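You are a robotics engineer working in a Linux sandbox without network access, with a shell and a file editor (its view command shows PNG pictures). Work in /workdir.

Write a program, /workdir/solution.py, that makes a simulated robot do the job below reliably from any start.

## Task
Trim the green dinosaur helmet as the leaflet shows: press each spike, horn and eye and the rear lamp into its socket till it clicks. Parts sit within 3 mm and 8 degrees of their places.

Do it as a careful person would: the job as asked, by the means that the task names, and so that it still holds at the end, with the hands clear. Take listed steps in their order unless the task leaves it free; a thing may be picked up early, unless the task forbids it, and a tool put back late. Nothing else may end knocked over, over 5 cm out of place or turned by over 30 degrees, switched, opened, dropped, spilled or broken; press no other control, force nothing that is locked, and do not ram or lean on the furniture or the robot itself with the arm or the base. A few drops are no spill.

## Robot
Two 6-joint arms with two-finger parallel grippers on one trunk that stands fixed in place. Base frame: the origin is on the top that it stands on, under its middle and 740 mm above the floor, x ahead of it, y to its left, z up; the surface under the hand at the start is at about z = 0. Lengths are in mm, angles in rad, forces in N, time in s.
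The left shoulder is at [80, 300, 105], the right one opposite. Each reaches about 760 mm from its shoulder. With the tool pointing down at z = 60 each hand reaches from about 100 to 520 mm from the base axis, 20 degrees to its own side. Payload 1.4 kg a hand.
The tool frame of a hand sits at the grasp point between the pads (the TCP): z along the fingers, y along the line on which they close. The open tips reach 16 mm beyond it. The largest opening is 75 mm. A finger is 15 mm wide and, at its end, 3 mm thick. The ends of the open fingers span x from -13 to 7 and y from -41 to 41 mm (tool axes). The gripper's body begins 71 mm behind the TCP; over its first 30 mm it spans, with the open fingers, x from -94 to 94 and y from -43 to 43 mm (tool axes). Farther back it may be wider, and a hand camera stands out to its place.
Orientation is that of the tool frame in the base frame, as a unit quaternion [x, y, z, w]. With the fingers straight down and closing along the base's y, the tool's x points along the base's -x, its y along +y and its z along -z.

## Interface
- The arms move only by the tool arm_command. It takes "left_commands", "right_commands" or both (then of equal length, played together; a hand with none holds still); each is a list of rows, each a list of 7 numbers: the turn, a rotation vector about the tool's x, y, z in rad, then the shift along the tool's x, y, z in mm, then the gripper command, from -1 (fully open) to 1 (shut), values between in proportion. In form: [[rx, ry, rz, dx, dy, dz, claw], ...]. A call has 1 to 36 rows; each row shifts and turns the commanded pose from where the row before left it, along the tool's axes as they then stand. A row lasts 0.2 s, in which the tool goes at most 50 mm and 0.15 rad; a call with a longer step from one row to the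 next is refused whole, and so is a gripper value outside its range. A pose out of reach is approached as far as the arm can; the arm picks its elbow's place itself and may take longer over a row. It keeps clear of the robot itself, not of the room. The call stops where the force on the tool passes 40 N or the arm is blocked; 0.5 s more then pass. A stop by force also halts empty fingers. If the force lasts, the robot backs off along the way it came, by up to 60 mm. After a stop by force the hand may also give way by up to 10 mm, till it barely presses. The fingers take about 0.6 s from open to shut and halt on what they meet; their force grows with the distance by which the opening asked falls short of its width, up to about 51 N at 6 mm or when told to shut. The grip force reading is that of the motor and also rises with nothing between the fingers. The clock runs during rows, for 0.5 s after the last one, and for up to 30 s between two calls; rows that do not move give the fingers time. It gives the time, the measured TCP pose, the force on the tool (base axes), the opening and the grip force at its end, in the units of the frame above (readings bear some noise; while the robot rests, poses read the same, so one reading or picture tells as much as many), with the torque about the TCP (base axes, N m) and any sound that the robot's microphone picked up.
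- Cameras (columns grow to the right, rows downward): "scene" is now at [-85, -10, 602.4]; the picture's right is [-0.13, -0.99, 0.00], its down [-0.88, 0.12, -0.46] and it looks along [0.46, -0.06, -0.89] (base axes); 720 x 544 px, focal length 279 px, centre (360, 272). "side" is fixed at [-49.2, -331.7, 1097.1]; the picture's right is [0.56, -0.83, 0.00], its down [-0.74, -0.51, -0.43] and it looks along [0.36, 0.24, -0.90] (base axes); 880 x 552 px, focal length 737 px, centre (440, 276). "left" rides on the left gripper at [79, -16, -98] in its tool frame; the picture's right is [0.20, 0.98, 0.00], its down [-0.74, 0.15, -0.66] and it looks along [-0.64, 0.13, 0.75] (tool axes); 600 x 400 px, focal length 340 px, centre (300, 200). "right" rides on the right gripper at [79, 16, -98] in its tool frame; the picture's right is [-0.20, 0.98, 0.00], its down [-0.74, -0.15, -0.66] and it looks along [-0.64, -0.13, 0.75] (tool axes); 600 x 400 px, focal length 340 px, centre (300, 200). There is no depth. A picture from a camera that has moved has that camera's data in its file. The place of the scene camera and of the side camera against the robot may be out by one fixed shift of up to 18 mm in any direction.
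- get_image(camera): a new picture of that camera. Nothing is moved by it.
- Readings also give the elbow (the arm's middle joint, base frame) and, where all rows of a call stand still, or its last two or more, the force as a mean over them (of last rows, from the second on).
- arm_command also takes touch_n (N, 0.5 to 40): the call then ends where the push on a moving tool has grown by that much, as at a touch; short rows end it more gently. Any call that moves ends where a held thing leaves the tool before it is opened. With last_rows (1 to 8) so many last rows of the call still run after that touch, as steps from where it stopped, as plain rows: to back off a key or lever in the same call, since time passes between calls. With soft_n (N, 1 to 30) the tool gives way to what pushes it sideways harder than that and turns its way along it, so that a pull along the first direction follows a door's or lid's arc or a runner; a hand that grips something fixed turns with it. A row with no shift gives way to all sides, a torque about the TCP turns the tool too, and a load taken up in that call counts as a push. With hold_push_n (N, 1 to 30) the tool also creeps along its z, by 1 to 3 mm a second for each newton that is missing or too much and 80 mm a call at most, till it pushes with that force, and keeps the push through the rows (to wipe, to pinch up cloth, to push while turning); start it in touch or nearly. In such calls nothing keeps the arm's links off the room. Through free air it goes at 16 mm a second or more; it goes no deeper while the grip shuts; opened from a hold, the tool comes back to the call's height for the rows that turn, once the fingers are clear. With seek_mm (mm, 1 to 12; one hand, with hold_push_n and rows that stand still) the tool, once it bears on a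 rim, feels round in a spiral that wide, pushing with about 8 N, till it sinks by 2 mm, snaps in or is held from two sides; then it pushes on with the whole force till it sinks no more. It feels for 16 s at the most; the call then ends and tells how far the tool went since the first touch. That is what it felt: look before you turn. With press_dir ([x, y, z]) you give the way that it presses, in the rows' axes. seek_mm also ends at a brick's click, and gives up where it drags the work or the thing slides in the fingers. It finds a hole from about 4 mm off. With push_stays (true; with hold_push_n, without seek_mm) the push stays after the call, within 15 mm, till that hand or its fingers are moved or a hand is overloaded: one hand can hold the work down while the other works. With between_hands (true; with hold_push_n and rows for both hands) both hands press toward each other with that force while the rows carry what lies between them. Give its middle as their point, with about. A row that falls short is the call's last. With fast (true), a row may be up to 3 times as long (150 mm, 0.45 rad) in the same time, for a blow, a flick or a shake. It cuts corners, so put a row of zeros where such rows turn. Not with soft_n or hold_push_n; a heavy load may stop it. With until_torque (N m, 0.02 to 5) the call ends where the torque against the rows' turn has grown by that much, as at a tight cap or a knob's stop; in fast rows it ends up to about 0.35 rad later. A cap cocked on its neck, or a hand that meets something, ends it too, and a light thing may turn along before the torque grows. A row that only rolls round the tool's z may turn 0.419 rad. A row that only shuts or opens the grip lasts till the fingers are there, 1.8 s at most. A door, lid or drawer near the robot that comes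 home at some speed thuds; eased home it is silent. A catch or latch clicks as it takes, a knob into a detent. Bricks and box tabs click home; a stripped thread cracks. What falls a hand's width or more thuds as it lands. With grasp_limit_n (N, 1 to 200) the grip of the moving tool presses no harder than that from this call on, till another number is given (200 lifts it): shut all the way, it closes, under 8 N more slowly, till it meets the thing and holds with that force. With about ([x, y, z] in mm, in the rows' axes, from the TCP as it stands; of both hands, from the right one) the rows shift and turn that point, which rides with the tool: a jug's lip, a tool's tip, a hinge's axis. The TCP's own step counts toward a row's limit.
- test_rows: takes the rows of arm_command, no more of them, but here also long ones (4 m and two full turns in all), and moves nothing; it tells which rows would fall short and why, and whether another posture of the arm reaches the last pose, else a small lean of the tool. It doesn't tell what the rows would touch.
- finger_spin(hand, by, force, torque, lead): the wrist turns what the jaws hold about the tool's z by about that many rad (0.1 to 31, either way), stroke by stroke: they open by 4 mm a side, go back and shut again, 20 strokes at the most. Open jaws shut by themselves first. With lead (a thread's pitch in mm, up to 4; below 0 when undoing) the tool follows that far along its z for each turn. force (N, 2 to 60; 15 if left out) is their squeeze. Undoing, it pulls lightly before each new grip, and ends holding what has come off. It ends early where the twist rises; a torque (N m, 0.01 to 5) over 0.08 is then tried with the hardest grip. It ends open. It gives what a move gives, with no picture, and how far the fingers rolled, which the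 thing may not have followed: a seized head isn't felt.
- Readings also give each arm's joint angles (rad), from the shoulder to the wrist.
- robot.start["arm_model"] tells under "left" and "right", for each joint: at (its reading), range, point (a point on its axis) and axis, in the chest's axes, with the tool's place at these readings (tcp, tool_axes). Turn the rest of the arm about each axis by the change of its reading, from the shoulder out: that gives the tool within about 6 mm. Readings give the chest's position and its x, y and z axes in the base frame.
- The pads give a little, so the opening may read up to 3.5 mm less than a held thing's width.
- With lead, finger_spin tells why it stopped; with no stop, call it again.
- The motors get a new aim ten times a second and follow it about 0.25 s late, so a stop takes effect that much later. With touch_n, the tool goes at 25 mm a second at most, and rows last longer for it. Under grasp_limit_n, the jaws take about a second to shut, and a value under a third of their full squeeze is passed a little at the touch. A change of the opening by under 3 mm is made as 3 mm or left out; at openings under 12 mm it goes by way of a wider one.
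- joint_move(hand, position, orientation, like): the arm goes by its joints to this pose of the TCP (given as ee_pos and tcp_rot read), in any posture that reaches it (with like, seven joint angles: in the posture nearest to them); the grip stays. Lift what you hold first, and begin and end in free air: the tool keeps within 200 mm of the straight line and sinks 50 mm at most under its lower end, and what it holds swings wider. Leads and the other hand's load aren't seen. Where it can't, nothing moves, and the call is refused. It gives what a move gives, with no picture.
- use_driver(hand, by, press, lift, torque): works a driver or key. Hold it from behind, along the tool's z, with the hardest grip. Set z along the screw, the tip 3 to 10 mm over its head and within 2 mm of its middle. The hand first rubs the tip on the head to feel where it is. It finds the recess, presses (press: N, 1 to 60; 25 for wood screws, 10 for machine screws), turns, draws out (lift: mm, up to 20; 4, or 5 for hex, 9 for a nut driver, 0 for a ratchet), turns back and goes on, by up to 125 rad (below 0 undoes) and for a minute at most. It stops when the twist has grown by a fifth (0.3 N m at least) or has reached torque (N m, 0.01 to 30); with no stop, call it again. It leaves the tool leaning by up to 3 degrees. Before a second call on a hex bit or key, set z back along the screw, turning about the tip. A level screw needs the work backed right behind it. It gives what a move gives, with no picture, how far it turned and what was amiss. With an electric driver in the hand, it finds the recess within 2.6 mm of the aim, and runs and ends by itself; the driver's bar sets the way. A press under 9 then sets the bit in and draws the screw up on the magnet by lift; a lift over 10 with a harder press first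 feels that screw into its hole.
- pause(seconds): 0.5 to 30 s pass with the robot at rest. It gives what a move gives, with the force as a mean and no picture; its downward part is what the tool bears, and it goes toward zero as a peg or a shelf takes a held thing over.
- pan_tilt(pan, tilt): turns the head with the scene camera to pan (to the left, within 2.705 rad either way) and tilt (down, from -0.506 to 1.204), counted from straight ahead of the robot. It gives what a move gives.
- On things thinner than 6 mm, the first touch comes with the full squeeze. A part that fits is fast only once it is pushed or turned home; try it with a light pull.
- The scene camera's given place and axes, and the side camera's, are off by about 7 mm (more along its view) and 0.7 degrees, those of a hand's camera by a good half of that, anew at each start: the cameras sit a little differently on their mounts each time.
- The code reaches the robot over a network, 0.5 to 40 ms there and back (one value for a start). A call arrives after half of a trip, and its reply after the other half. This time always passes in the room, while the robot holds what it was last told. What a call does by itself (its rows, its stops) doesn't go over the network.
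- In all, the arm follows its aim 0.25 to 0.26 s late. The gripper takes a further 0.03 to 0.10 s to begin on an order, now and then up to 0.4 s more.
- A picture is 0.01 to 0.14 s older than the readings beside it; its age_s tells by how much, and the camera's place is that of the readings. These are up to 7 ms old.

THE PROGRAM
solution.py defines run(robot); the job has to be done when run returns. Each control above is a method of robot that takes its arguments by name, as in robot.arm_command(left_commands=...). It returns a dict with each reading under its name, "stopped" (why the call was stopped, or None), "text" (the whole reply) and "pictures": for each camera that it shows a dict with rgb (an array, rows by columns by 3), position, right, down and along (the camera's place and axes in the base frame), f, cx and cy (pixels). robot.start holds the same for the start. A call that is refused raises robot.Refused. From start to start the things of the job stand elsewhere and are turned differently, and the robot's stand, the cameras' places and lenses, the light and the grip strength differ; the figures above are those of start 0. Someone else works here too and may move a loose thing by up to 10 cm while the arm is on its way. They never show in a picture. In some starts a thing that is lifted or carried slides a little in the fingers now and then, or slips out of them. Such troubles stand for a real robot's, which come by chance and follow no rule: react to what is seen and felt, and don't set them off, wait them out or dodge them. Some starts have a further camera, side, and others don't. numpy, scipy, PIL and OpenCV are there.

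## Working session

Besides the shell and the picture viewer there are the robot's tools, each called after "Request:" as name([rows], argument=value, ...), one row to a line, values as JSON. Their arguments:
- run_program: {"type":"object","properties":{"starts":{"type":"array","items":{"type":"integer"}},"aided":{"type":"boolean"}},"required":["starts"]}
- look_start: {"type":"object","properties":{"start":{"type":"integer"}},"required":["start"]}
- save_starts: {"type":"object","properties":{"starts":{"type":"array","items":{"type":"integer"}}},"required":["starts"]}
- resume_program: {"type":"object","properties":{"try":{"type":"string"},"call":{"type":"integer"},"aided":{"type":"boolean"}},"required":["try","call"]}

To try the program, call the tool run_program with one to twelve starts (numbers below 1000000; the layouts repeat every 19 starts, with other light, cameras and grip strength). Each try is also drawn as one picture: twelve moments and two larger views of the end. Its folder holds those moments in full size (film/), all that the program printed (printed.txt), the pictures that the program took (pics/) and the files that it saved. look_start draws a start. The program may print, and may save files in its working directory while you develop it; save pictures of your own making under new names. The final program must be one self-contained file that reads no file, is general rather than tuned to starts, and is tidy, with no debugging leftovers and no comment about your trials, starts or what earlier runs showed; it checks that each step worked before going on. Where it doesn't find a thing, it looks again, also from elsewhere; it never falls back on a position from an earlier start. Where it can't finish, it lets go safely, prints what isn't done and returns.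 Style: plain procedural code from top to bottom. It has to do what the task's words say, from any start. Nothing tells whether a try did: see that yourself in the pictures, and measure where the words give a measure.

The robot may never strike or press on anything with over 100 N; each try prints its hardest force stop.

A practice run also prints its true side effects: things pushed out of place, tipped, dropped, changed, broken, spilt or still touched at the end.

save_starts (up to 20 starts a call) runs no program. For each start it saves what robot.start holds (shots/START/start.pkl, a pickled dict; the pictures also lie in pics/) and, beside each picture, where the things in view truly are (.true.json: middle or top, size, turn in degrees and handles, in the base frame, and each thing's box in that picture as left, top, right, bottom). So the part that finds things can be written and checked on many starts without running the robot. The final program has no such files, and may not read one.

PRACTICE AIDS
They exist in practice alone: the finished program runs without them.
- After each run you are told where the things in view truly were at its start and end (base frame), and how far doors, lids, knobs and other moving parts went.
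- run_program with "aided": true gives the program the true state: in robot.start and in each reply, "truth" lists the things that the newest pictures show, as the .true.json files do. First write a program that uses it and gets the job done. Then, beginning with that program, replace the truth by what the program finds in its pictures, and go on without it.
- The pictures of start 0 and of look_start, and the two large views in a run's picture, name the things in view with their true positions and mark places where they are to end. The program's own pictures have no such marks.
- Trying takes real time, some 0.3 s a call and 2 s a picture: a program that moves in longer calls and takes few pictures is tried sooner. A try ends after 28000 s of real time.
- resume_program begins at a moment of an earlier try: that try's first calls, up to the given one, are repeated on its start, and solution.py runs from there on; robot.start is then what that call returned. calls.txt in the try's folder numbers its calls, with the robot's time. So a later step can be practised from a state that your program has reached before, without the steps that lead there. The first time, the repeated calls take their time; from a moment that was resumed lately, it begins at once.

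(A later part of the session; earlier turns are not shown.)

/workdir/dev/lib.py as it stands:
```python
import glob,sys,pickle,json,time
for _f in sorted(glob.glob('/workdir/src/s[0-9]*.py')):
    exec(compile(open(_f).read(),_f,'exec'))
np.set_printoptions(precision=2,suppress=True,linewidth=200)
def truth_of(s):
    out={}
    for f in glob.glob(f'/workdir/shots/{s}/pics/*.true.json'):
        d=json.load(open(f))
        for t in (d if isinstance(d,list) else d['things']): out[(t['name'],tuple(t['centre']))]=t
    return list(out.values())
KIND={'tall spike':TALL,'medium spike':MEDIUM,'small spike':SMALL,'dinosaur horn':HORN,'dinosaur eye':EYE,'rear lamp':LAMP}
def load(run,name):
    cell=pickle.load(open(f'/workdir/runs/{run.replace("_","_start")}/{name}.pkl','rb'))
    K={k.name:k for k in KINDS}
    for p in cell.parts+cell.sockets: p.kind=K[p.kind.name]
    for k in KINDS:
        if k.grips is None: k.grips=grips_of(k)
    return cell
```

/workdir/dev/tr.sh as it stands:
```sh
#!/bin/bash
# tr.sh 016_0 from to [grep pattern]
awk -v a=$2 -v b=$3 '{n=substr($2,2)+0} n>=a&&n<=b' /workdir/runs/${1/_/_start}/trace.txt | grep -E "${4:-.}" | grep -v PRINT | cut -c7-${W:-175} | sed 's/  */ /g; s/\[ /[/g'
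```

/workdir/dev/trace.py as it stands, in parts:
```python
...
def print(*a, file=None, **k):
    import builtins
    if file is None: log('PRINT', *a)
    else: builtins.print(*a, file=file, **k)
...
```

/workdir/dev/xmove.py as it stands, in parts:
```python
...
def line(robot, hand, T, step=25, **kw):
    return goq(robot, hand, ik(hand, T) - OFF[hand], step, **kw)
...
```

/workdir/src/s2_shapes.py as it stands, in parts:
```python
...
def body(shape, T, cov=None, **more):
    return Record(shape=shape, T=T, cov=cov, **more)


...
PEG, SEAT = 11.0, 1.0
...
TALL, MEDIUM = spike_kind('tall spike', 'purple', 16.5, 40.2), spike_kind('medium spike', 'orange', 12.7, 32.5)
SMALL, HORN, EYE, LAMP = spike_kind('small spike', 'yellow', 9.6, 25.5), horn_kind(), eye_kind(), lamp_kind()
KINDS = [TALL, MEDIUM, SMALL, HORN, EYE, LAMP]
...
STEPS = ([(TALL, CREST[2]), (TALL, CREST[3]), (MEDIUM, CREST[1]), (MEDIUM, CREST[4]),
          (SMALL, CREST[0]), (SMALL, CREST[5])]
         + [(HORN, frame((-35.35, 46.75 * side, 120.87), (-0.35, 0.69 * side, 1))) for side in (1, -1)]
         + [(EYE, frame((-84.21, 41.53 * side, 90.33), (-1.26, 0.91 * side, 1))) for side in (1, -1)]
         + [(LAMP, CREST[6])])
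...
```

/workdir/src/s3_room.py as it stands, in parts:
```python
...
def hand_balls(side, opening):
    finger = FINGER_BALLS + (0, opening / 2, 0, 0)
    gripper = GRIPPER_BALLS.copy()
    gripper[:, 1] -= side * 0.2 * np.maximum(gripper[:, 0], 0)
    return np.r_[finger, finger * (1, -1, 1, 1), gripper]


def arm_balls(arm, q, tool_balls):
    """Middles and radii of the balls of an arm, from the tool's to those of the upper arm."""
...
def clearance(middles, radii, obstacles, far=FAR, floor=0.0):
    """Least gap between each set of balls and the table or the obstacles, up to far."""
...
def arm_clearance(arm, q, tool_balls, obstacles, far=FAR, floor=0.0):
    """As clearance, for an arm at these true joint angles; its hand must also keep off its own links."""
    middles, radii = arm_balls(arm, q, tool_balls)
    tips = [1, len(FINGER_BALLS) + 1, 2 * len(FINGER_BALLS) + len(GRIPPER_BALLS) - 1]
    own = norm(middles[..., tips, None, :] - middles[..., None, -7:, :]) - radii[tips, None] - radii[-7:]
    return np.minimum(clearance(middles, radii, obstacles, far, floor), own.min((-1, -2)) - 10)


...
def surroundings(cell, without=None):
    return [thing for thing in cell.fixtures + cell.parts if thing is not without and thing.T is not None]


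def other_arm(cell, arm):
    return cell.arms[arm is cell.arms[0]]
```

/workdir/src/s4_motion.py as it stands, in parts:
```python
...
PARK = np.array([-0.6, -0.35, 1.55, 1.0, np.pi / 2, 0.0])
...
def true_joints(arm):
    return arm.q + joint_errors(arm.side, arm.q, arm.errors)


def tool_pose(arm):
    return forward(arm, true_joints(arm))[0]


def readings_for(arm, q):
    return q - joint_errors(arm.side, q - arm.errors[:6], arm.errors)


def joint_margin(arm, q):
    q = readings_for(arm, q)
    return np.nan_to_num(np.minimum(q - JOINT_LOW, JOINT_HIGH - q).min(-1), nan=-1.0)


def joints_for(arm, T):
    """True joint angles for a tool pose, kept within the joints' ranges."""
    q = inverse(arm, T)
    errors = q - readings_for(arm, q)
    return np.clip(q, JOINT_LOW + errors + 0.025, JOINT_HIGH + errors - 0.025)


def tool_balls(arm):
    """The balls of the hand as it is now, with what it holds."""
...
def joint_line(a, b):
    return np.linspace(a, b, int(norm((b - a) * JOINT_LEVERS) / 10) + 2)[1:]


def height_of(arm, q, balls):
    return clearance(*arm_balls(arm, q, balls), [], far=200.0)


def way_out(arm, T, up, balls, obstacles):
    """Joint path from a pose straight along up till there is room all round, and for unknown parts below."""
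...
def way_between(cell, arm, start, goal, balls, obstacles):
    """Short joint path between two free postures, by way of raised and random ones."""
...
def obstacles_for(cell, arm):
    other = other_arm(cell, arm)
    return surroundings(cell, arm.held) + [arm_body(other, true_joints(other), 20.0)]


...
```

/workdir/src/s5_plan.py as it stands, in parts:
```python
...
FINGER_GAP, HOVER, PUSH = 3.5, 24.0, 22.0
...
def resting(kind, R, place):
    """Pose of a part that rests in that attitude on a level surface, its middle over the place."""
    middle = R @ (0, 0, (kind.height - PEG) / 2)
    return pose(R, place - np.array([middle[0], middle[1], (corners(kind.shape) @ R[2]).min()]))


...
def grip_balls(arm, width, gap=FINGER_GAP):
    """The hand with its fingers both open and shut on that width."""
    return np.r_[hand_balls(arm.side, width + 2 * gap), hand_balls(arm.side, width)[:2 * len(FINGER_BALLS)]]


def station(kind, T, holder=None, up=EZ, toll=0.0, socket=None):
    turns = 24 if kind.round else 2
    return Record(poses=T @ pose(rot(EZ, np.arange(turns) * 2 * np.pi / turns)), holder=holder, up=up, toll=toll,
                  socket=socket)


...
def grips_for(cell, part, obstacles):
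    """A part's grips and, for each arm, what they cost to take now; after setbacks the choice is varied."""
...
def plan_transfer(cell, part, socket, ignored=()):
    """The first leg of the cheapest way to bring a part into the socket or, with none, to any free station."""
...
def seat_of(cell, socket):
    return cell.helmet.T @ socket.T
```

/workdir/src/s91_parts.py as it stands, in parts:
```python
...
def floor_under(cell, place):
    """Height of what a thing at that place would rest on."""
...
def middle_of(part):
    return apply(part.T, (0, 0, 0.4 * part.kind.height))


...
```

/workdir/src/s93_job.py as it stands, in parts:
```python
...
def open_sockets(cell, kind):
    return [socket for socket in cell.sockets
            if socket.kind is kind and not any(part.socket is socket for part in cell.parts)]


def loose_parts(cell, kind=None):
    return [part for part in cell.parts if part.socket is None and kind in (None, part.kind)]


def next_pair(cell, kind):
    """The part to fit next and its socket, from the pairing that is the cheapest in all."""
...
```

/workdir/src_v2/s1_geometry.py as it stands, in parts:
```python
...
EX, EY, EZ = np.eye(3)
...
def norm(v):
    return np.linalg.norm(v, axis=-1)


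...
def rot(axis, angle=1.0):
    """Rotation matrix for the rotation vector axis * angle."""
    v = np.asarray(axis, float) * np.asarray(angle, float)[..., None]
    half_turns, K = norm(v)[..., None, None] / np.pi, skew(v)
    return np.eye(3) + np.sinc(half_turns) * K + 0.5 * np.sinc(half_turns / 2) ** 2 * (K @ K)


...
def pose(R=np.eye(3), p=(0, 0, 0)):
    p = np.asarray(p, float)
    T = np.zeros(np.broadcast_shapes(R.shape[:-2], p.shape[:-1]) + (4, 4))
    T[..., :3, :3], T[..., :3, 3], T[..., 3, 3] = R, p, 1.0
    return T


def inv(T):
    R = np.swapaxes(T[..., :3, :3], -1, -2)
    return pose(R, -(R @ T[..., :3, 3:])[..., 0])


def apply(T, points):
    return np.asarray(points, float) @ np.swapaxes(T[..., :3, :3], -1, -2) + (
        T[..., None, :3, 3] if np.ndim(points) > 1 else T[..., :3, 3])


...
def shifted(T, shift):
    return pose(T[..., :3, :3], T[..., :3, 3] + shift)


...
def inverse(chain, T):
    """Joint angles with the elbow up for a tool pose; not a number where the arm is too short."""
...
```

```bash
cd /workdir; sed -n 105,164p src/s1_geometry.py; cat > dev/q1.py <<'E'
from lib import *
np.set_printoptions(precision=1,suppress=True,linewidth=200)
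cell=load('016_5','c493')
arm=cell.arms[1];part=arm.held
sock=open_sockets(cell,part.kind)
for k in range(4):
  arm.failures=0
  plan=plan_transfer(cell,part,sock[k%2]);up=plan.station.up
  obs,balls=obstacles_for(cell,arm),tool_balls(arm)
  goal=shifted(plan.goal,HOVER*up)@inv(arm.in_hand)
  arr=way_out(arm,goal,up,balls,obs)[::-1]
  print(np.degrees(arr[0]),arm_clearance(arm,arr,balls,obs),height_of(arm,arr,balls))
  L=joint_line(true_joints(arm),arr[0])
  print(arm_clearance(arm,L,balls,obs)[::4],height_of(arm,L,balls)[::4])
  for k in range(2):
    try: t=time.time();p=way_between(cell,arm,true_joints(arm),arr[0],balls,obs);print(len(p),time.time()-t)
    except Setback as e: print(e,time.time()-t)
E
cd dev; OMP_NUM_THREADS=1 python q1.py; W=170 ./tr.sh 016_5 494 516 "DELIV|PICK|SETB|TAP|CLICK"
```

```text
    return np.c_[np.cos(angles), np.sin(angles)]


# ---------------------------------------------------------------- arm kinematics

SIDES = {'left': 1.0, 'right': -1.0}
JOINT_LOW = np.array([-2.583, -1.536, 0.035, -1.536, 0.035, -2.059])
JOINT_HIGH = np.array([3.019, 2.059, 3.054, 1.536, 3.107, 2.059])
UPPER_ARM, FOREARM, FOREARM_BEND = 264.0, np.hypot(245.0, 60.0), np.arctan2(60.0, 245.0)
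SHOULDER_OFFSET, WRIST_LINK, WRIST_TO_TCP = 20.0, 74.0, np.array([44.0, 0.0, 166.3])


def mounted(side):
    """An arm's chain as the robot takes it to be: its side and the pose of its foot."""
    return Record(side=side, base=pose(p=(60.0, 300.0 * side, 105.0)))


def forward(chain, q):
    """Tool pose, and the places of shoulder, elbow, wrist bend and wrist centre."""
    side, q = chain.side, np.moveaxis(np.asarray(q, float), -1, 0)
    swing = rot(EZ, -side * q[0])

    def link(length, angle):
        return length * (np.sin(angle)[..., None] * swing[..., 0] + np.cos(angle)[..., None] * EZ)

    pitch = q[1] + q[2] + q[3]
    shoulder = SHOULDER_OFFSET * swing[..., 0]
    elbow = shoulder + link(UPPER_ARM, q[1])
    bend = elbow + link(FOREARM, q[1] + q[2] - FOREARM_BEND)
    wrist = bend + link(WRIST_LINK, pitch)
    R = swing @ rot(EY, pitch - np.pi) @ rot(EX, side * (q[4] - np.pi / 2)) @ rot(EZ, side * q[5]) @ DOWN
    links = np.stack([shoulder, elbow, bend, wrist], -2)
    return chain.base @ pose(R, wrist + R @ WRIST_TO_TCP), apply(chain.base, links)


def inverse(chain, T):
    """Joint angles with the elbow up for a tool pose; not a number where the arm is too short."""
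    side, T = chain.side, inv(chain.base) @ T
    R = T[..., :3, :3]
    x, y, z = np.moveaxis(T[..., :3, 3] - R @ WRIST_TO_TCP, -1, 0)
    swing = np.arctan2(y, x)
    ahead = np.cos(swing) * R[..., 0, 2] + np.sin(swing) * R[..., 1, 2]
    lean = np.arcsin(np.clip(np.cos(swing) * R[..., 1, 2] - np.sin(swing) * R[..., 0, 2], -1, 1))
    pitch = (np.arctan2(ahead, R[..., 2, 2]) + 0.3) % (2 * np.pi) - 0.3
    out = np.hypot(x, y) - SHOULDER_OFFSET - WRIST_LINK * np.sin(pitch)
    up = z - WRIST_LINK * np.cos(pitch)
    cosine = (out ** 2 + up ** 2 - UPPER_ARM ** 2 - FOREARM ** 2) / (2 * UPPER_ARM * FOREARM)
    elbow = np.arccos(np.where(abs(cosine) < 0.98, cosine, np.nan))
    lift = np.arctan2(out, up) - np.arctan2(FOREARM * np.sin(elbow), UPPER_ARM + FOREARM * np.cos(elbow))
    across = np.stack([np.cos(swing) * np.cos(pitch), np.sin(swing) * np.cos(pitch), -np.sin(pitch)], -1)
    roll = np.arctan2((across * R[..., 1]).sum(-1), (across * R[..., 0]).sum(-1))
    elbow = elbow + FOREARM_BEND
    return np.stack([-side * swing, lift, elbow, pitch - lift - elbow, np.pi / 2 + side * lean, side * roll], -1)


def jacobian(chain, q):
    """Step of the tool per rad of each joint."""
    q = np.asarray(q)[..., None, :]
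    steps = step_between(forward(chain, q)[0], forward(chain, q + 1e-5 * np.eye(6))[0])
    return np.swapaxes(steps, -1, -2) / 1e-5
[ 84.5  10.6 122.4  83.  141.2 -97.3] [22.2 18.2 14.2] [73.9 71.8 69.6]
[33.5 24.  20.9 40.  40.  40.  40.  40.  40.  40.  40.  39.7 34.7 33.  35.  40.  40.  40.  40.  35.1 29.6 24.3] [61.6 56.2 51.6 48.  45.6 44.4 44.4 45.6 48.  51.5 55.9 61.1 66.7 72.6 78.4 84.1 86.4 85.5 81.5 78.2 75.8 74.3]
94 0.021865129470825195
94 0.021376848220825195
[ 27.4 -85.  146.7  62.4  87.8 -71.1] [19.4 18.1 15.9 15.6 16.  16.4 16.8 17.2 17.6 17.5 17.1 16.7 16.2 15.7 15.2 14.6 13.9] [70.5 71.6 72.5 73.6 74.7 75.8 77.1 78.4 79.8 81.3 82.9 84.6 86.4 88.3 90.2 92.3 90.6]
[39.  40.  40.  40.  40.  40.  40.  40.  40.  40.  40.  40.  40.  40.  40.  40.  40.  40.  40.  40.  40.  40.  40.  40.  40.  34.5 26.9 18.8 15.5 14.8 13.2 10.9  8.5 12.1 15.6 18.3] [ 67.8  86.3 103.9 120.7 136.6 151.5 165.3 178.  189.7 199.7 200.  200.  200.  200.  200.  200.  200.  200.  200.  200.  198.3 193.8 188.7 182.9 176.5 169.5 161.9 153.8 145.3 136.3 127.  117.3 107.3
  97.   86.6  76. ]
no free way for the right arm 1.2339324951171875
no free way for the right arm 1.181102991104126
[ 84.5  10.6 122.4  83.  141.2 -97.3] [22.2 18.2 14.2] [73.9 71.8 69.6]
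[33.5 24.  20.9 40.  40.  40.  40.  40.  40.  40.  40.  39.7 34.7 33.  35.  40.  40.  40.  40.  35.1 29.6 24.3] [61.6 56.2 51.6 48.  45.6 44.4 44.4 45.6 48.  51.5 55.9 61.1 66.7 72.6 78.4 84.1 86.4 85.5 81.5 78.2 75.8 74.3]
94 0.020806550979614258
94 0.02078390121459961
[ 27.4 -85.  146.7  62.4  87.8 -71.1] [19.4 18.1 15.9 15.6 16.  16.4 16.8 17.2 17.6 17.5 17.1 16.7 16.2 15.7 15.2 14.6 13.9] [70.5 71.6 72.5 73.6 74.7 75.8 77.1 78.4 79.8 81.3 82.9 84.6 86.4 88.3 90.2 92.3 90.6]
[39.  40.  40.  40.  40.  40.  40.  40.  40.  40.  40.  40.  40.  40.  40.  40.  40.  40.  40.  40.  40.  40.  40.  40.  40.  34.5 26.9 18.8 15.5 14.8 13.2 10.9  8.5 12.1 15.6 18.3] [ 67.8  86.3 103.9 120.7 136.6 151.5 165.3 178.  189.7 199.7 200.  200.  200.  200.  200.  200.  200.  200.  200.  200.  198.3 193.8 188.7 182.9 176.5 169.5 161.9 153.8 145.3 136.3 127.  117.3 107.3
  97.   86.6  76. ]
no free way for the right arm 1.2682883739471436
no free way for the right arm 0.9742865562438965
#502 TAP from [-0.0 0.0 5.0] read [-1.0 1.1 -8.5] seen [-0.3 0.2 -8.8]
#505 CLICK
#508 SETBACK no free way for the right arm
#515 SETBACK no way to grip the eye
#515 SETBACK no way to grip the eye
```

```bash
cd /workdir; ls /tmp/c010_* | wc -l; ls /tmp/*.pkl | head -40 | tr '\n' ' '; cat > dev/q1.py <<'E'
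from lib import *
np.set_printoptions(precision=1,suppress=True,linewidth=200)
for run,name in (('016_0','survey'),('016_4','survey'),('016_5','survey'),('016_2','survey')):
  cell=load(run,name)
  print(run,'helmet',cell.helmet.T[:3,3],'trays',[t.T[:2,3] for t in cell.trays],'leaflet',cell.leaflet.T[:2,3])
  for p in cell.parts:
    if p.kind is LAMP or run=='016_5' and p.kind in (SMALL,EYE): print('  ',p.kind.name,p.T[:3,3],'z',p.T[:3,2],'x',p.T[:3,0])
E
cd dev; OMP_NUM_THREADS=1 python q1.py; ls /workdir/runs/016_start5/*.png /workdir/runs/016_start5/*.jpg /workdir/runs/*.png 2>/dev/null | tail -3
```

```text
6
/tmp/c010_1.pkl /tmp/c010_11.pkl /tmp/c010_13.pkl /tmp/c010_16.pkl /tmp/c010_18.pkl /tmp/c010_5.pkl /tmp/p3_a.pkl /tmp/p3_b.pkl 016_0 helmet [ 368.2 -117.7    0.3] trays [array([367.8, 152.3]), array([ 371.7, -387.9])] leaflet [ 645.1 -362.6]
   lamp [581.2   4.3  10.7] z [-0.  0.  1.] x [0.9 0.5 0. ]
016_4 helmet [ 360.8 -169.     0.6] trays [array([360.9, 100.4]), array([ 363.3, -439.1])] leaflet [ 607.6 -543.8]
   lamp [579.4 -14.2  10.7] z [ 0. -0.  1.] x [0.4 0.9 0. ]
016_5 helmet [ 362.  -168.7    0.6] trays [array([363.2, 101.2]), array([ 362.2, -437. ])] leaflet [ 633.  -410.6]
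   small spike [297.4 228.3   6. ] z [ 0.7 -0.7  0. ] x [0.7 0.7 0. ]
   small spike [ 316.3 -565.7    6.1] z [-0.5  0.9  0. ] x [-0.9 -0.5  0. ]
   eye [ 346.  -299.7   19.7] z [-0. -0. -1.] x [-1.  -0.1  0. ]
   eye [204.3 183.4  11.1] z [ 0. -0.  1.] x [ 1.  0. -0.]
   lamp [585.5 171.8  10.8] z [-0. -0.  1.] x [0.4 0.9 0. ]
016_2 helmet [ 366.1 -163.9    0.5] trays [array([364.3, 105.8]), array([ 369.7, -433.1])] leaflet [ 613.9 -434.8]
   lamp [497.6 195.8  10.7] z [-0. -0.  1.] x [0.7 0.7 0. ]
/workdir/runs/016_start5/film.png
```

```bash
cd /workdir; cat > dev/q1.py <<'E'
from lib import *
np.set_printoptions(precision=1,suppress=True,linewidth=200)
def why(cell,part):
  obstacles=surroundings(cell,part);grips,start,first=grips_for(cell,part,obstacles)
  for a,arm in enumerate(cell.arms):
    tools=start.poses[None]@grips.T[:,None];q=inverse(arm,tools);m=joint_margin(arm,q)
    print(arm.name,'reach',(m>0.03).sum(),'of',m.size,'feasible',np.isfinite(first[a]).sum())
    seen=set()
    for g,t in np.argwhere(m>0.0):
      key=(int(grips.width[g]),int(round(np.degrees(grips.pitch[g]))),t)
      if key in seen or key[1]%10 or len(start.poses)>2 and t%6: continue
      seen.add(key);b=grip_balls(arm,grips.width[g]);c=[float(clearance(*arm_balls(arm,q[g,t],b),[o],floor=-99)) for o in obstacles]
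      fl=float(clearance(*arm_balls(arm,q[g,t],b),[]))
      if fl>-3: print('  ',key,f'cost {first[a,g,t]:.1f} m {m[g,t]:.2f} floor {fl:.1f} obs {min(c):.1f} #{np.argmin(c)}',np.degrees(q[g,t]))
if __name__=='__main__':
  cell=load('016_0','survey');part=[p for p in cell.parts if p.kind is LAMP][0];why(cell,part)
  print([ (int(w),int(round(np.degrees(p)))) for w,p in zip(LAMP.grips.width,LAMP.grips.pitch)])
E
cd dev; OMP_NUM_THREADS=1 python q1.py; python - <<'E'
import sys;sys.path.insert(0,'/workdir/dev')
from lib import *
for s in range(19):
    T=truth_of(s);print(s,[(t['name'].split()[0][:3] if 'spike' in t['name'] else t['name'].split()[-1][:3],*[round(v) for v in t['centre']]) for t in T if t['name'] in KIND and (t['centre'][2]<26 or 0)])
E
```

```text
left reach 201 of 1304 feasible 17
   (41, -40, np.int64(1)) cost inf m 0.10 floor -2.6 obs -20.7 #0 [  42.8   63.4   47.4   52.6  127.9 -114.3]
   (41, -30, np.int64(1)) cost inf m 0.11 floor -0.4 obs -3.0 #1 [  40.9   68.1   33.    66.1  118.2 -113.8]
   (21, 30, np.int64(1)) cost inf m 0.43 floor -2.1 obs 40.0 #0 [ 27.2  66.7  27.6  59.   73.6 -30.9]
   (21, 40, np.int64(1)) cost inf m 0.97 floor -0.8 obs 30.1 #15 [ 25.5  52.6  58.2  33.8  67.7 -29.4]
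right reach 86 of 1304 feasible 0
   (41, 30, np.int64(0)) cost inf m 0.41 floor 2.2 obs -8.6 #0 [30.3 68.  26.3 54.5 91.4  1.4]
   (41, 40, np.int64(0)) cost inf m 1.00 floor -0.8 obs -19.1 #1 [30.4 52.8 60.5 25.5 91.7  1.2]
[(41, -60), (41, -60), (41, -60), (41, -60), (41, -60), (41, -60), (41, -55), (41, -55), (41, -55), (41, -55), (41, -55), (41, -55), (41, -50), (41, -50), (41, -50), (41, -50), (41, -50), (41, -50), (41, -45), (41, -45), (41, -45), (41, -45), (41, -45), (41, -45), (41, -40), (41, -40), (41, -40), (41, -40), (41, -40), (41, -40), (41, -40), (41, -40), (41, -35), (41, -35), (41, -35), (41, -35), (41, -35), (41, -35), (41, -35), (41, -35), (41, -30), (41, -30), (41, -30), (41, -30), (41, -30), (41, -30), (41, -30), (41, -25), (41, -25), (41, -25), (41, -25), (41, -25), (41, -25), (41, -25), (41, -20), (41, -20), (41, -20), (41, -20), (41, -20), (41, -20), (41, -20), (41, -15), (41, -15), (41, -15), (41, -15), (41, -15), (41, -15), (41, -15), (41, -10), (41, -10), (41, -10), (41, -10), (41, -10), (41, -10), (41, -5), (41, -5), (41, -5), (41, -5), (41, -5), (41, -5), (41, 0), (41, 0), (41, 0), (41, 0), (41, 0), (41, 0), (41, 5), (41, 5), (41, 5), (41, 5), (41, 5), (41, 5), (41, 10), (41, 10), (41, 10), (41, 10), (41, 10), (41, 10), (41, 15), (41, 15), (41, 15), (41, 15), (41, 15), (41, 15), (41, 20), (41, 20), (41, 20), (41, 20), (41, 20), (41, 20), (41, 25), (41, 25), (41, 25), (41, 25), (41, 25), (41, 25), (41, 25), (41, 30), (41, 30), (41, 30), (41, 30), (41, 30), (41, 30), (41, 35), (41, 35), (41, 35), (41, 35), (41, 35), (41, 35), (41, 40), (41, 40), (41, 40), (41, 40), (41, 40), (41, 40), (41, 45), (41, 45), (41, 45), (41, 45), (41, 45), (41, 45), (41, 50), (41, 50), (41, 50), (41, 50), (41, 50), (41, 50), (41, 55), (41, 55), (41, 55), (41, 55), (41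, 55), (41, 55), (41, 60), (41, 60), (41, 60), (41, 60), (41, 60), (41, 60), (41, 65), (41, 65), (41, 65), (41, 65), (41, 65), (41, 65), (41, 70), (41, 70), (41, 70), (41, 70), (41, 70), (41, 70), (41, 70), (41, 75), (41, 75), (41, 75), (41, 75), (41, 75), (41, 75), (41, 75), (41, 75), (41, 80), (41, 80), (41, 80), (41, 80), (41, 80), (41, 80), (41, 80), (41, 80), (41, 80), (41, 80), (41, 85), (41, 85), (41, 85), (41, 85), (41, 85), (41, 85), (41, 85), (41, 85), (41, 85), (41, 85), (41, 90), (41, 90), (41, 90), (41, 90), (41, 90), (41, 90), (41, 100), (41, 100), (41, 100), (41, 100), (41, 100), (41, 100), (41, 110), (41, 110), (41, 110), (41, 110), (41, 110), (41, 110), (41, 120), (41, 120), (41, 120), (41, 120), (41, 120), (41, 120), (41, 130), (41, 130), (41, 130), (41, 130), (41, 130), (41, 130), (41, 140), (41, 140), (41, 140), (41, 140), (41, 140), (41, 140), (41, 150), (41, 150), (41, 150), (41, 150), (41, 150), (41, 150), (41, 160), (41, 160), (41, 160), (41, 160), (41, 160), (41, 160), (41, 170), (41, 170), (41, 170), (41, 170), (41, 170), (41, 170), (41, 180), (41, 180), (41, 180), (41, 180), (41, 180), (41, 180), (41, 190), (41, 190), (41, 190), (41, 190), (41, 190), (41, 190), (41, 200), (41, 200), (41, 200), (41, 200), (41, 200), (41, 200), (41, 210), (41, 210), (41, 210), (41, 210), (41, 210), (41, 210), (41, 220), (41, 220), (41, 220), (41, 220), (41, 220), (41, 220), (41, 230), (41, 230), (41, 230), (41, 230), (41, 230), (41, 230), (41, 240), (41, 240), (41, 240), (41, 240), (41, 240), (41, 240), (41, 250), (41, 250), (41, 250), (41, 250), (41, 250), (41, 250), (41, 260), (41, 260), (41, 260), (41, 260), (41, 260), (41, 260), (41, 270), (41, 270), (41, 270), (41, 270), (41, 270), (41, 270), (41, 280), (41, 280), (41, 280), (41, 280), (41, 280), (41, 280),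 (41, 290), (41, 290), (41, 290), (41, 290), (41, 290), (41, 290), (21, -60), (21, -60), (21, -60), (21, -60), (21, -60), (21, -60), (21, -55), (21, -55), (21, -55), (21, -55), (21, -55), (21, -55), (21, -50), (21, -50), (21, -50), (21, -50), (21, -50), (21, -50), (21, -45), (21, -45), (21, -45), (21, -45), (21, -45), (21, -45), (21, -40), (21, -40), (21, -40), (21, -40), (21, -40), (21, -40), (21, -40), (21, -40), (21, -35), (21, -35), (21, -35), (21, -35), (21, -35), (21, -35), (21, -35), (21, -35), (21, -30), (21, -30), (21, -30), (21, -30), (21, -30), (21, -30), (21, -30), (21, -25), (21, -25), (21, -25), (21, -25), (21, -25), (21, -25), (21, -25), (21, -20), (21, -20), (21, -20), (21, -20), (21, -20), (21, -20), (21, -20), (21, -15), (21, -15), (21, -15), (21, -15), (21, -15), (21, -15), (21, -15), (21, -10), (21, -10), (21, -10), (21, -10), (21, -10), (21, -10), (21, -5), (21, -5), (21, -5), (21, -5), (21, -5), (21, -5), (21, 0), (21, 0), (21, 0), (21, 0), (21, 0), (21, 0), (21, 5), (21, 5), (21, 5), (21, 5), (21, 5), (21, 5), (21, 10), (21, 10), (21, 10), (21, 10), (21, 10), (21, 10), (21, 15), (21, 15), (21, 15), (21, 15), (21, 15), (21, 15), (21, 20), (21, 20), (21, 20), (21, 20), (21, 20), (21, 20), (21, 25), (21, 25), (21, 25), (21, 25), (21, 25), (21, 25), (21, 25), (21, 30), (21, 30), (21, 30), (21, 30), (21, 30), (21, 30), (21, 35), (21, 35), (21, 35), (21, 35), (21, 35), (21, 35), (21, 40), (21, 40), (21, 40), (21, 40), (21, 40), (21, 40), (21, 45), (21, 45), (21, 45), (21, 45), (21, 45), (21, 45), (21, 50), (21, 50), (21, 50), (21, 50), (21, 50), (21, 50), (21, 55), (21, 55), (21, 55), (21, 55), (21, 55), (21, 55), (21, 60), (21, 60), (21, 60), (21, 60), (21, 60), (21, 60), (21, 65), (21, 65), (21, 65), (21, 65), (21, 65), (21, 65), (21, 70), (21, 70), (21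, 70), (21, 70), (21, 70), (21, 70), (21, 70), (21, 75), (21, 75), (21, 75), (21, 75), (21, 75), (21, 75), (21, 75), (21, 75), (21, 80), (21, 80), (21, 80), (21, 80), (21, 80), (21, 80), (21, 80), (21, 80), (21, 80), (21, 80), (21, 85), (21, 85), (21, 85), (21, 85), (21, 85), (21, 85), (21, 85), (21, 85), (21, 85), (21, 85), (21, 90), (21, 90), (21, 90), (21, 90), (21, 90), (21, 90), (21, 100), (21, 100), (21, 100), (21, 100), (21, 100), (21, 100), (21, 110), (21, 110), (21, 110), (21, 110), (21, 110), (21, 110), (21, 120), (21, 120), (21, 120), (21, 120), (21, 120), (21, 120), (21, 130), (21, 130), (21, 130), (21, 130), (21, 130), (21, 130), (21, 140), (21, 140), (21, 140), (21, 140), (21, 140), (21, 140), (21, 150), (21, 150), (21, 150), (21, 150), (21, 150), (21, 150), (21, 160), (21, 160), (21, 160), (21, 160), (21, 160), (21, 160), (21, 170), (21, 170), (21, 170), (21, 170), (21, 170), (21, 170), (21, 180), (21, 180), (21, 180), (21, 180), (21, 180), (21, 180), (21, 190), (21, 190), (21, 190), (21, 190), (21, 190), (21, 190), (21, 200), (21, 200), (21, 200), (21, 200), (21, 200), (21, 200), (21, 210), (21, 210), (21, 210), (21, 210), (21, 210), (21, 210), (21, 220), (21, 220), (21, 220), (21, 220), (21, 220), (21, 220), (21, 230), (21, 230), (21, 230), (21, 230), (21, 230), (21, 230), (21, 240), (21, 240), (21, 240), (21, 240), (21, 240), (21, 240), (21, 250), (21, 250), (21, 250), (21, 250), (21, 250), (21, 250), (21, 260), (21, 260), (21, 260), (21, 260), (21, 260), (21, 260), (21, 270), (21, 270), (21, 270), (21, 270), (21, 270), (21, 270), (21, 280), (21, 280), (21, 280), (21, 280), (21, 280), (21, 280), (21, 290), (21, 290), (21, 290), (21, 290), (21, 290), (21, 290)]
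0 [('sma', 209, 52, 6), ('med', 483, -426, 6), ('med', 229, 168, 6), ('sma', 349, -539, 6), ('hor', 351, 320, 25), ('hor', 396, -596, 9), ('eye', 460, 160, 16), ('eye', 198, -202, 16), ('lam', 585, 2, 15)]
1 [('sma', 190, 186, 6), ('med', 397, 315, 6), ('sma', 384, -267, 6), ('hor', 456, 112, 25), ('hor', 391, -546, 9), ('eye', 542, -12, 16), ('eye', 263, -559, 16), ('lam', 115, -43, 15)]
2 [('sma', 249, 74, 6), ('med', 161, -540, 6), ('med', 153, -28, 6), ('sma', 482, -360, 6), ('hor', 459, -37, 25), ('hor', 322, -304, 25), ('eye', 237, 193, 16), ('eye', 463, -463, 16), ('lam', 504, 190, 15)]
3 [('sma', 221, 59, 6), ('med', 150, -227, 6), ('med', 179, 13, 6), ('sma', 365, -313, 6), ('hor', 536, 80, 25), ('hor', 161, -473, 25), ('eye', 90, -53, 16), ('eye', 282, -315, 16), ('lam', 394, -32, 15)]
4 [('sma', 203, -53, 6), ('med', 287, -315, 6), ('med', 129, 52, 6), ('sma', 475, -449, 6), ('hor', 345, 283, 25), ('hor', 166, -306, 25), ('eye', 275, 240, 16), ('eye', 508, -537, 14), ('lam', 590, -16, 15)]
5 [('sma', 310, 223, 6), ('med', 211, -497, 6), ('med', 229, -23, 6), ('sma', 320, -562, 6), ('hor', 561, 71, 25), ('hor', 287, -422, 25), ('eye', 210, 182, 16), ('eye', 354, -303, 16), ('lam', 595, 173, 15)]
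6 [('sma', 171, 222, 6), ('med', 140, -591, 6), ('med', 126, 142, 6), ('sma', 280, -313, 6), ('hor', 286, -23, 25), ('hor', 188, -383, 25), ('eye', 274, 220, 16), ('eye', 74, -496, 16), ('lam', 381, 159, 11)]
7 [('sma', 129, 0, 6), ('med', 460, -429, 6), ('med', 409, -80, 6), ('sma', 267, -362, 6), ('hor', 477, 101, 25), ('hor', 387, -650, 9), ('eye', 533, 78, 16), ('eye', 272, -621, 16), ('lam', 318, 223, 15)]
8 [('sma', 143, 234, 6), ('med', 371, -369, 6), ('med', 104, 16, 6), ('sma', 289, -264, 6), ('hor', 303, 330, 25), ('hor', 168, -320, 9), ('eye', 23, 106, 16), ('eye', 188, -519, 16), ('lam', 282, 23, 19)]
9 [('sma', 204, 94, 6), ('med', 298, -561, 6), ('med', 236, 167, 6), ('sma', 319, -260, 6), ('hor', 362, 325, 25), ('hor', 185, -202, 10), ('eye', 290, 300, 16), ('eye', 472, -335, 16), ('lam', 521, 217, 15)]
10 [('sma', 373, 191, 6), ('med', 246, 153, 6), ('sma', 344, -359, 6), ('hor', 433, 172, 25), ('hor', 199, -541, 25), ('eye', 459, -8, 16), ('eye', 146, -279, 16), ('lam', 165, 193, 15)]
11 [('sma', 180, 35, 6), ('med', 406, -313, 6), ('med', 450, 113, 6), ('sma', 348, -614, 6), ('hor', 319, -22, 25), ('hor', 141, -286, 25), ('eye', 219, 230, 16), ('eye', 222, -593, 16), ('lam', 256, -30, 11)]
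12 [('sma', 409, 21, 6), ('med', 458, -317, 6), ('med', 354, 304, 6), ('sma', 477, -484, 6), ('hor', 504, 169, 9), ('eye', 454, 276, 13), ('eye', 484, -381, 16), ('lam', 271, 80, 15)]
13 [('sma', 190, 58, 6), ('med', 472, -539, 6), ('med', 206, 202, 6), ('sma', 479, -427, 6), ('hor', 392, 304, 9), ('hor', 358, -267, 9), ('eye', 461, 181, 16), ('eye', 333, -255, 16), ('lam', 121, 99, 15)]
14 [('sma', 219, 163, 6), ('med', 208, -563, 6), ('med', 562, 25, 6), ('sma', 430, -542, 6), ('hor', 488, 198, 25), ('hor', 491, -364, 9), ('eye', 286, 217, 16), ('eye', 261, -318, 13), ('lam', 181, 3, 15)]
15 [('sma', 486, 151, 6), ('med', 258, -372, 6), ('med', 221, -54, 6), ('sma', 476, -401, 6), ('hor', 233, 115, 25), ('hor', 214, -463, 25), ('eye', 265, 39, 16), ('eye', 315, -613, 16), ('lam', 430, -80, 13)]
16 [('sma', 209, 134, 6), ('med', 271, -317, 6), ('med', 485, 249, 6), ('sma', 479, -360, 6), ('hor', 245, 155, 9), ('hor', 195, -514, 25), ('eye', 254, 21, 16), ('eye', 492, -525, 16), ('lam', 529, 154, 15)]
17 [('sma', 213, 167, 6), ('med', 228, -300, 13), ('med', 239, 240, 6), ('sma', 407, -543, 6), ('hor', 493, 191, 25), ('hor', 416, -264, 14), ('eye', 252, 65, 16), ('eye', 483, -297, 16), ('lam', 414, 275, 13)]
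18 [('sma', 139, 110, 6), ('med', 467, -388, 6), ('med', 256, 59, 6), ('sma', 245, -611, 6), ('hor', 482, 202, 25), ('hor', 207, -274, 25), ('eye', 491, 61, 16), ('eye', 376, -355, 16), ('lam', 170, 46, 15)]
```

```bash
cd /workdir; python - <<'E'
import sys;sys.path.insert(0,'/workdir/dev')
from lib import *
for t in truth_of(17):
    print({k:v for k,v in t.items() if k not in('box',)})
c=load('016_0','survey');print([np.round(np.degrees(np.arctan2(t.T[1,0],t.T[0,0]))) for t in c.fixtures],[t.T[:3,3] for t in c.fixtures],[len(t.holes) for t in c.trays],c.trays[0].holes)
print([(t['name'],t['centre'],t.get('turn')) for t in truth_of(0) if t['name'] not in KIND])
E
```

```text
{'name': 'small spike', 'centre': [213.0, 167.0, 6.0], 'size': [12.0, 28.0, 37.0], 'yaw': -129.0, 'tilt': 90, 'foot_top_z': [0.0, 12.0]}
{'name': 'medium spike', 'centre': [228.0, -300.0, 13.0], 'size': [12.0, 28.0, 44.0], 'yaw': 93.0, 'tilt': 120, 'foot_top_z': [-10.0, 36.0]}
{'name': 'tall spike', 'centre': [408.0, 80.0, 33.0], 'size': [12.0, 28.0, 52.0], 'yaw': -90.0, 'tilt': 0, 'foot_top_z': [7.0, 59.0]}
{'name': 'tall spike', 'centre': [333.0, -460.0, 33.0], 'size': [12.0, 28.0, 52.0], 'yaw': -90.0, 'tilt': 0, 'foot_top_z': [7.0, 59.0]}
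{'name': 'medium spike', 'centre': [239.0, 240.0, 6.0], 'size': [12.0, 28.0, 44.0], 'yaw': -16.0, 'tilt': 90, 'foot_top_z': [0.0, 12.0]}
{'name': 'small spike', 'centre': [407.0, -543.0, 6.0], 'size': [12.0, 28.0, 37.0], 'yaw': 58.0, 'tilt': 90, 'foot_top_z': [0.0, 12.0]}
{'name': 'dinosaur horn', 'centre': [493.0, 191.0, 25.0], 'size': [19.0, 19.0, 50.0], 'yaw': 108.0, 'tilt': 0, 'foot_top_z': [0.0, 50.0]}
{'name': 'dinosaur horn', 'centre': [416.0, -264.0, 14.0], 'size': [19.0, 19.0, 50.0], 'yaw': -7.0, 'tilt': 68, 'foot_top_z': [-5.0, 34.0]}
{'name': 'dinosaur eye', 'centre': [252.0, 65.0, 16.0], 'size': [27.0, 27.0, 31.0], 'yaw': -98.0, 'tilt': 180, 'foot_top_z': [0.0, 31.0]}
{'name': 'dinosaur eye', 'centre': [483.0, -297.0, 16.0], 'size': [27.0, 27.0, 31.0], 'yaw': -6.0, 'tilt': 0, 'foot_top_z': [0.0, 31.0]}
{'name': 'rear lamp', 'centre': [414.0, 275.0, 13.0], 'size': [42.0, 22.0, 29.0], 'yaw': 110.0, 'tilt': 28, 'foot_top_z': [-10.0, 36.0]}
{'name': 'leaflet', 'centre': [635.0, -437.0, 133.0], 'size': [420.0, 193.0, 265.0], 'yaw': -96.0, 'tilt': 0, 'foot_top_z': [0.0, 265.0]}
{'name': 'dinosaur helmet', 'centre': [370.0, -120.0, 78.0], 'size': [191.0, 235.0, 126.0], 'yaw': -90.0, 'tilt': 0, 'foot_top_z': [15.0, 141.0]}
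[np.float64(0.0), np.float64(0.0), np.float64(-5.0), np.float64(0.0), np.float64(0.0), np.float64(0.0)] [array([ 368.16, -117.7 ,    0.34]), array([ 368.16, -117.7 ,    0.  ]), array([ 645.06, -362.59,   -0.29]), array([0., 0., 0.]), array([367.81, 152.35,  -0.24]), array([ 371.72, -387.87,   -0.03])] [4, 3] [array([-37.5,   0. ,  18. ]), array([-37.5,  70. ,  18. ]), array([ 37.5, -70. ,  18. ]), array([37.5, 70. , 18. ])]
[('dinosaur helmet', [370.0, -120.0, 78.0], None), ('leaflet', [643.0, -367.0, 133.0], None)]
```

```bash
cd /workdir; cp -r src src_v3; cat > dev/plan2.py <<'E'
from lib import *
import copy
BASE=load('016_0','survey');BASE.sights=None
for a in BASE.arms: a.sights=[];a.held=None;a.q=readings_for(a,PARK)
def desc(p):
    if p is None: return 'NONE'
    g=p.part.kind.grips;st=p.station
    return f"{p.arm.name[0]}{g.width[p.grip]:.0f}p{np.degrees(g.pitch[p.grip]):.0f}>{'S' if st.socket else 'H' if st.holder else 'T'}"
def make(s,seed):
    r=np.random.default_rng(1000*s+seed);T=truth_of(s);cell=copy.copy(BASE);cell.random=r;cell.setbacks=0
    cell.arms=[copy.copy(a) for a in BASE.arms];fx=[copy.copy(f) for f in BASE.fixtures];cell.fixtures=fx
    cell.helmet,cell.jig,cell.leaflet,cell.trays=fx[0],fx[1],fx[2],fx[4:6]
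    h=[t for t in T if t['name']=='dinosaur helmet'][0];l=[t for t in T if t['name']=='leaflet'][0]
    H=pose(rot(EZ,np.radians(h['yaw']+90)),h['centre'][:2]+[0]);cell.helmet.T=cell.jig.T=H
    cell.leaflet.T=pose(rot(EZ,np.radians(l['yaw']+90)),l['centre'][:2]+[0])
    for t,side in zip(cell.trays,(1,-1)): t.T=H@pose(p=(0,270*side,0))
    cell.sockets=[Record(kind=k,T=T_@pose(p=SEAT*EZ)) for k,T_ in STEPS];cell.parts=[]
    for t in T:
        if t['name'] not in KIND or any(norm(middle_of(p)-t['centre'])<16 and p.kind is KIND[t['name']] for p in cell.parts): continue
        k=KIND[t['name']];c=np.array(t['centre']);rests=k.rests+[np.eye(3)]
        R=min(rests,key=lambda R:abs(np.degrees(np.arccos(R[2,2]))-t['tilt'])+abs(resting(k,R,np.zeros(3))[2]@(0,0,(k.height-PEG)/2,1)+floor_under(cell,c)-c[2]))
        part=body(k.shape,None,kind=k,socket=None,last_place=None,checked=True)
        if k is TALL and c[2]>30: part.T=pose(rot(EZ,np.radians(t['yaw']+90)),(c[0],c[1],18.0))
        else:
          for _ in range(30):
            c2=c+(r.uniform(-70,70,3)*(1,1,0) if seed>=100 and r.random()<.3 else 0)
            part.T=resting(k,rot(EZ,r.uniform(0,7))@R,np.array([c2[0],c2[1],floor_under(cell,c2)]))
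            if clearance(apply(part.T,k.probes)+0.5*EZ,0.0,surroundings(cell,part),floor=-9)>0: break
        cell.parts.append(part)
    return cell
def simulate(cell,s,verbose,paths=False):
    bad=0;line=[]
    for kind in KINDS:
        while open_sockets(cell,kind) and loose_parts(cell,kind):
            t0=time.time();part,socket=next_pair(cell,kind);out=[f'{kind.name[:3]}({part.T[0,3]:.0f},{part.T[1,3]:.0f})t{np.degrees(np.arccos(np.clip(part.T[2,2],-1,1))):.0f}']
            for _ in range(6):
                p=plan_move(cell,part,socket) if 'plan_move' in globals() else plan_transfer(cell,part,socket);out.append(('*' if p and p.part is not part else '')+desc(p))
                if p is None: break
                if paths: out[-1]+=try_paths(cell,p)
                p.part.T=p.goal
                if p.station.socket: break
            part.T,part.socket=seat_of(cell,socket),socket
            if p is None or not p.station.socket or '!' in ''.join(out): bad+=1;print(s,' '.join(out),flush=True)
            line.append(' '.join(out[1:]))
    if verbose: print(s,' | '.join(line),flush=True)
    return bad
def try_paths(cell,p):
    arm=p.arm;g=p.part.kind.grips;balls=hand_balls(arm.side,g.width[p.grip]+8);obs=obstacles_for(cell,arm);msg=''
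    try:
        a=way_out(arm,shifted(p.start@g.T[p.grip],HOVER*EZ),EZ,balls,obs)[-1];way_between(cell,arm,PARK,a,balls,obs)
        arm.held,arm.in_hand,arm.opening=p.part,inv(g.T[p.grip]),g.width[p.grip];balls,obs=tool_balls(arm),obstacles_for(cell,arm)
        b=way_out(arm,shifted(p.goal@g.T[p.grip],HOVER*p.station.up),p.station.up,balls,obs)[-1];way_between(cell,arm,a,b,balls,obs)
        if 'watch_pose' in globals() and p.station.holder is not None:
            q=arm.q;arm.q=readings_for(arm,joints_for(arm,shifted(p.goal@g.T[p.grip],HOVER*p.station.up)));p.part.T=tool_pose(arm)@arm.in_hand
            try:
                w,c=watch_pose(cell,arm,p.goal);msg=f'w{c:.1f}'
                if w is None: msg='!nowatch'
                else:
                    o=other_arm(cell,arm);way_between(cell,o,PARK,joints_for(o,w),tool_balls(o),obstacles_for(cell,o))
            finally: arm.q=q
    except Setback as e: msg='!'+str(e)
    arm.held=None;return msg
if __name__=='__main__':
  seeds=eval(sys.argv[1]);S=[int(a) for a in sys.argv[2:] if a.isdigit()] or range(19);n=0;t=time.time()
  for seed in seeds:
    for s in S: n+=simulate(make(s,seed),f'{s}/{seed}','-v' in sys.argv,'-p' in sys.argv)
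  print('bad',n,round(time.time()-t),'s')
E
cd dev; export OMP_NUM_THREADS=1; (python plan2.py "[0]" -v -p > /tmp/a.txt 2>&1 &  python plan2.py "[1]" -p > /tmp/b.txt 2>&1; wait); cat /tmp/a.txt /tmp/b.txt | cut -c1-200
```

```text
Still running in the background as job /tmp/bash_jobs.1000/428dba9a3c22 (pid 5393).
```

```bash
cat /tmp/a.txt /tmp/b.txt | cut -c1-200; ps aux | grep plan2 | head -3
```

```text
/workdir/dev/plan2.py:21: RuntimeWarning: invalid value encountered in arccos
  R=min(rests,key=lambda R:abs(np.degrees(np.arccos(R[2,2]))-t['tilt'])+abs(resting(k,R,np.zeros(3))[2]@(0,0,(k.height-PEG)/2,1)+floor_under(cell,c)-c[2]))
0/0 r12p20>S | r12p35>S | r27p-45>H r12p45>S | r27p90>T l27p-45>H l12p20>S | l27p55>H r12p55>S | r27p90>T r27p55>H l12p20>S | l19p0>S | r19p80>S | r27p0>S | l27p0>S | l22p50>T l22p85>S
1/0 sma(377,-266)t90 NONE
1/0 r12p20>S | r12p35>S | l27p-45>H l12p20>S | l27p270>T l27p55>H l12p10>S | NONE | l19p0>S | r19p65>S | r27p0>S | l27p30>S | r22p-40>T l22p85>S
2/0 r12p20>S | r12p20>S | r27p55>H r12p10>S | r27p-45>H r12p40>S | l27p-45>H r12p20>S | r27p270>T l27p55>H r12p55>S | r19p-10>S | l19p25>S | l27p0>S | r27p5>S | l22p50>T l22p85>S
3/0 med(142,-234)t90 NONE
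3/0 sma(358,-311)t90 NONE
3/0 r12p20>S | r12p20>S | l27p-45>H r12p10>S | NONE | l27p-45>H r12p10>S | NONE | r19p0>S | l19p20>S | r27p5>S | r27p30>S | r22p5>H r22p-40>T l22p85>S
4/0 lam(590,-16)t0 NONE
4/0 r12p20>S | r12p20>S | l27p55>H r12p40>S | r27p85>T l27p-45>H r12p20>S | l27p-45>H r12p20>S | r27p280>T l27p55>H r12p55>S | l19p0>S | r19p0>S | l27p0>S | r27p290>T l27p55>S | NONE
5/0 sma(313,-560)t90 NONE
5/0 r12p20>S | r12p20>S | r27p-45>H r12p10>S | r27p270>T r27p-45>H r12p40>S | l27p250>T r27p55>H r12p10>S | NONE | l19p25>S | r19p40>S | r27p20>S | r27p80>S | l22p-40>T l22p85>S
6/0 sma(273,-315)t90 NONE
6/0 r12p20>S | r12p20>S | r27p90>T l27p-45>H r12p10>S | l27p270>T l27p-45>H r12p40>S | l27p260>T l27p-45>H r12p-5>S | NONE | l19p15>S | r19p40>S | l27p0>S | r27p-25>S | l41p90>T r41p65>S
7/0 med(465,-420)t90 NONE
7/0 med(399,-82)t90 NONE
7/0 r12p20>S | r12p20>S | NONE | NONE | l27p-45>H r12p10>S | r27p270>T l27p55>H r12p55>S | l19p0>S | r19p60>S | r27p-5>S | l27p20>S | l22p50>T l22p85>S
8/0 sma(295,-259)t90 NONE
8/0 r12p20>S | r12p25>S | r27p55>H r12p5>S | l27p270>T l27p-45>H r12p40>S | l27p90>T l27p55>H r12p10>S | NONE | l19p50>S | r19p80>S | r27p-5>S | l27p0>S | l22p75>S
9/0 sma(326,-263)t90 NONE
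9/0 r12p20>S | r12p35>S | l27p-45>H l12p20>S | r27p90>T r27p-45>H r12p45>S | l27p270>T l27p55>H l12p10>S | NONE | l19p0>S | l19p80>S | r27p0>S | l27p0>S | l22p45>T l22p85>S
10/0 r12p20>S | r12p20>S | l27p55>H r12p25>S | l27p-45>H r12p10>S | r27p280>T l27p55>H r12p55>S | l19p0>S | r19p0>S | l27p20>S | r27p-10>S | l22p-40>T l22p85>S
11/0 lam(253,-31)t90 NONE
11/0 r12p20>S | r12p20>S | l27p90>T r27p-45>H r12p10>S | r27p280>T r27p-45>H r12p40>S | r27p-45>H r12p10>S | r27p90>T l27p55>H r12p55>S | l19p15>S | r19p-15>S | l27p0>S | r27p5>S | NONE
12/0 sma(416,19)t90 NONE
12/0 r12p20>S | r12p35>S | l27p270>T r27p-45>H r12p10>S | r27p260>T r27p-45>H r12p45>S | r27p280>T l27p55>H l12p10>S | NONE | l19p-50>S | r27p0>S | l27p65>S | r22p50>T l22p85>S
/workdir/dev/plan2.py:21: RuntimeWarning: invalid value encountered in arccos
  R=min(rests,key=lambda R:abs(np.degrees(np.arccos(R[2,2]))-t['tilt'])+abs(resting(k,R,np.zeros(3))[2]@(0,0,(k.height-PEG)/2,1)+floor_under(cell,c)-c[2]))
1/1 sma(377,-265)t90 NONE
3/1 sma(372,-311)t90 NONE
5/1 sma(303,223)t90 NONE
5/1 sma(326,-566)t90 NONE
6/1 sma(275,-318)t90 NONE
7/1 med(419,-84)t90 NONE
8/1 hor(155,-323)t90 NONE
10/1 sma(339,-364)t90 NONE
11/1 lam(253,-29)t90 NONE
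agent     5524  0.0  0.0   4320  2660 ?        S    04:36   0:00 grep plan2
```

```bash
cd /workdir; kill -- -$(cat /tmp/bash_jobs.1000/428dba9a3c22/pid); cat dev/ed.py; python - <<'E'
import sys;sys.path.insert(0,'/workdir/dev')
from lib import *
for s in (0,5):
  c=load(f'016_{s}','survey');T=truth_of(s)
  for p in c.parts:
    t=min((t for t in T if t['name'] in KIND),key=lambda t:norm(middle_of(p)-t['centre']))
    a=lambda v:round(np.degrees(np.arctan2(v[1],v[0])))
    print(p.kind.name[:5],t['yaw'],t['tilt'],'x',a(p.T[:3,0]),'z',a(p.T[:3,2]),'|',end=' ')
  print()
E
```

```text
def sub(f,a,b):
    f=f if f.startswith('/') else '/workdir/src/'+f
    s=open(f).read(); assert s.count(a)>=1,(f,a); open(f,'w').write(s.replace(a,b))
def cut(f,a,b,new):
    f=f if f.startswith('/') else '/workdir/src/'+f
    s=open(f).read();i=s.index(a);j=s.index(b,i+1) if b else len(s);open(f,'w').write(s[:i]+new+s[j:])
tall  -90.0 0 x -180 z -136 | tall  -90.0 0 x 180 z 28 | mediu -139.0 90 x -16 z -106 | mediu -156.0 90 x -102 z 168 | small -146.0 90 x -96 z 174 | small -91.0 90 x 22 z -68 | horn -135.0 0 x 3 z -139 | horn -156.0 90 x 90 z 90 | eye 125.0 0 x -5 z -40 | eye -68.0 0 x -4 z -33 | lamp -62.0 0 x 28 z 179 | 
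tall  -90.0 0 x 0 z -148 | tall  -90.0 0 x -1 z -19 | mediu 34.0 90 x 88 z -2 | mediu 103.0 90 x 152 z 62 | small -3.0 90 x 47 z -43 | small 164.0 90 x -150 z 120 | horn 164.0 0 x 6 z -3 | horn -169.0 0 x -6 z 69 | eye -92.0 177 x -175 z -114 | eye -12.0 0 x 2 z -7 | lamp -23.0 0 x 67 z -177 | 
```

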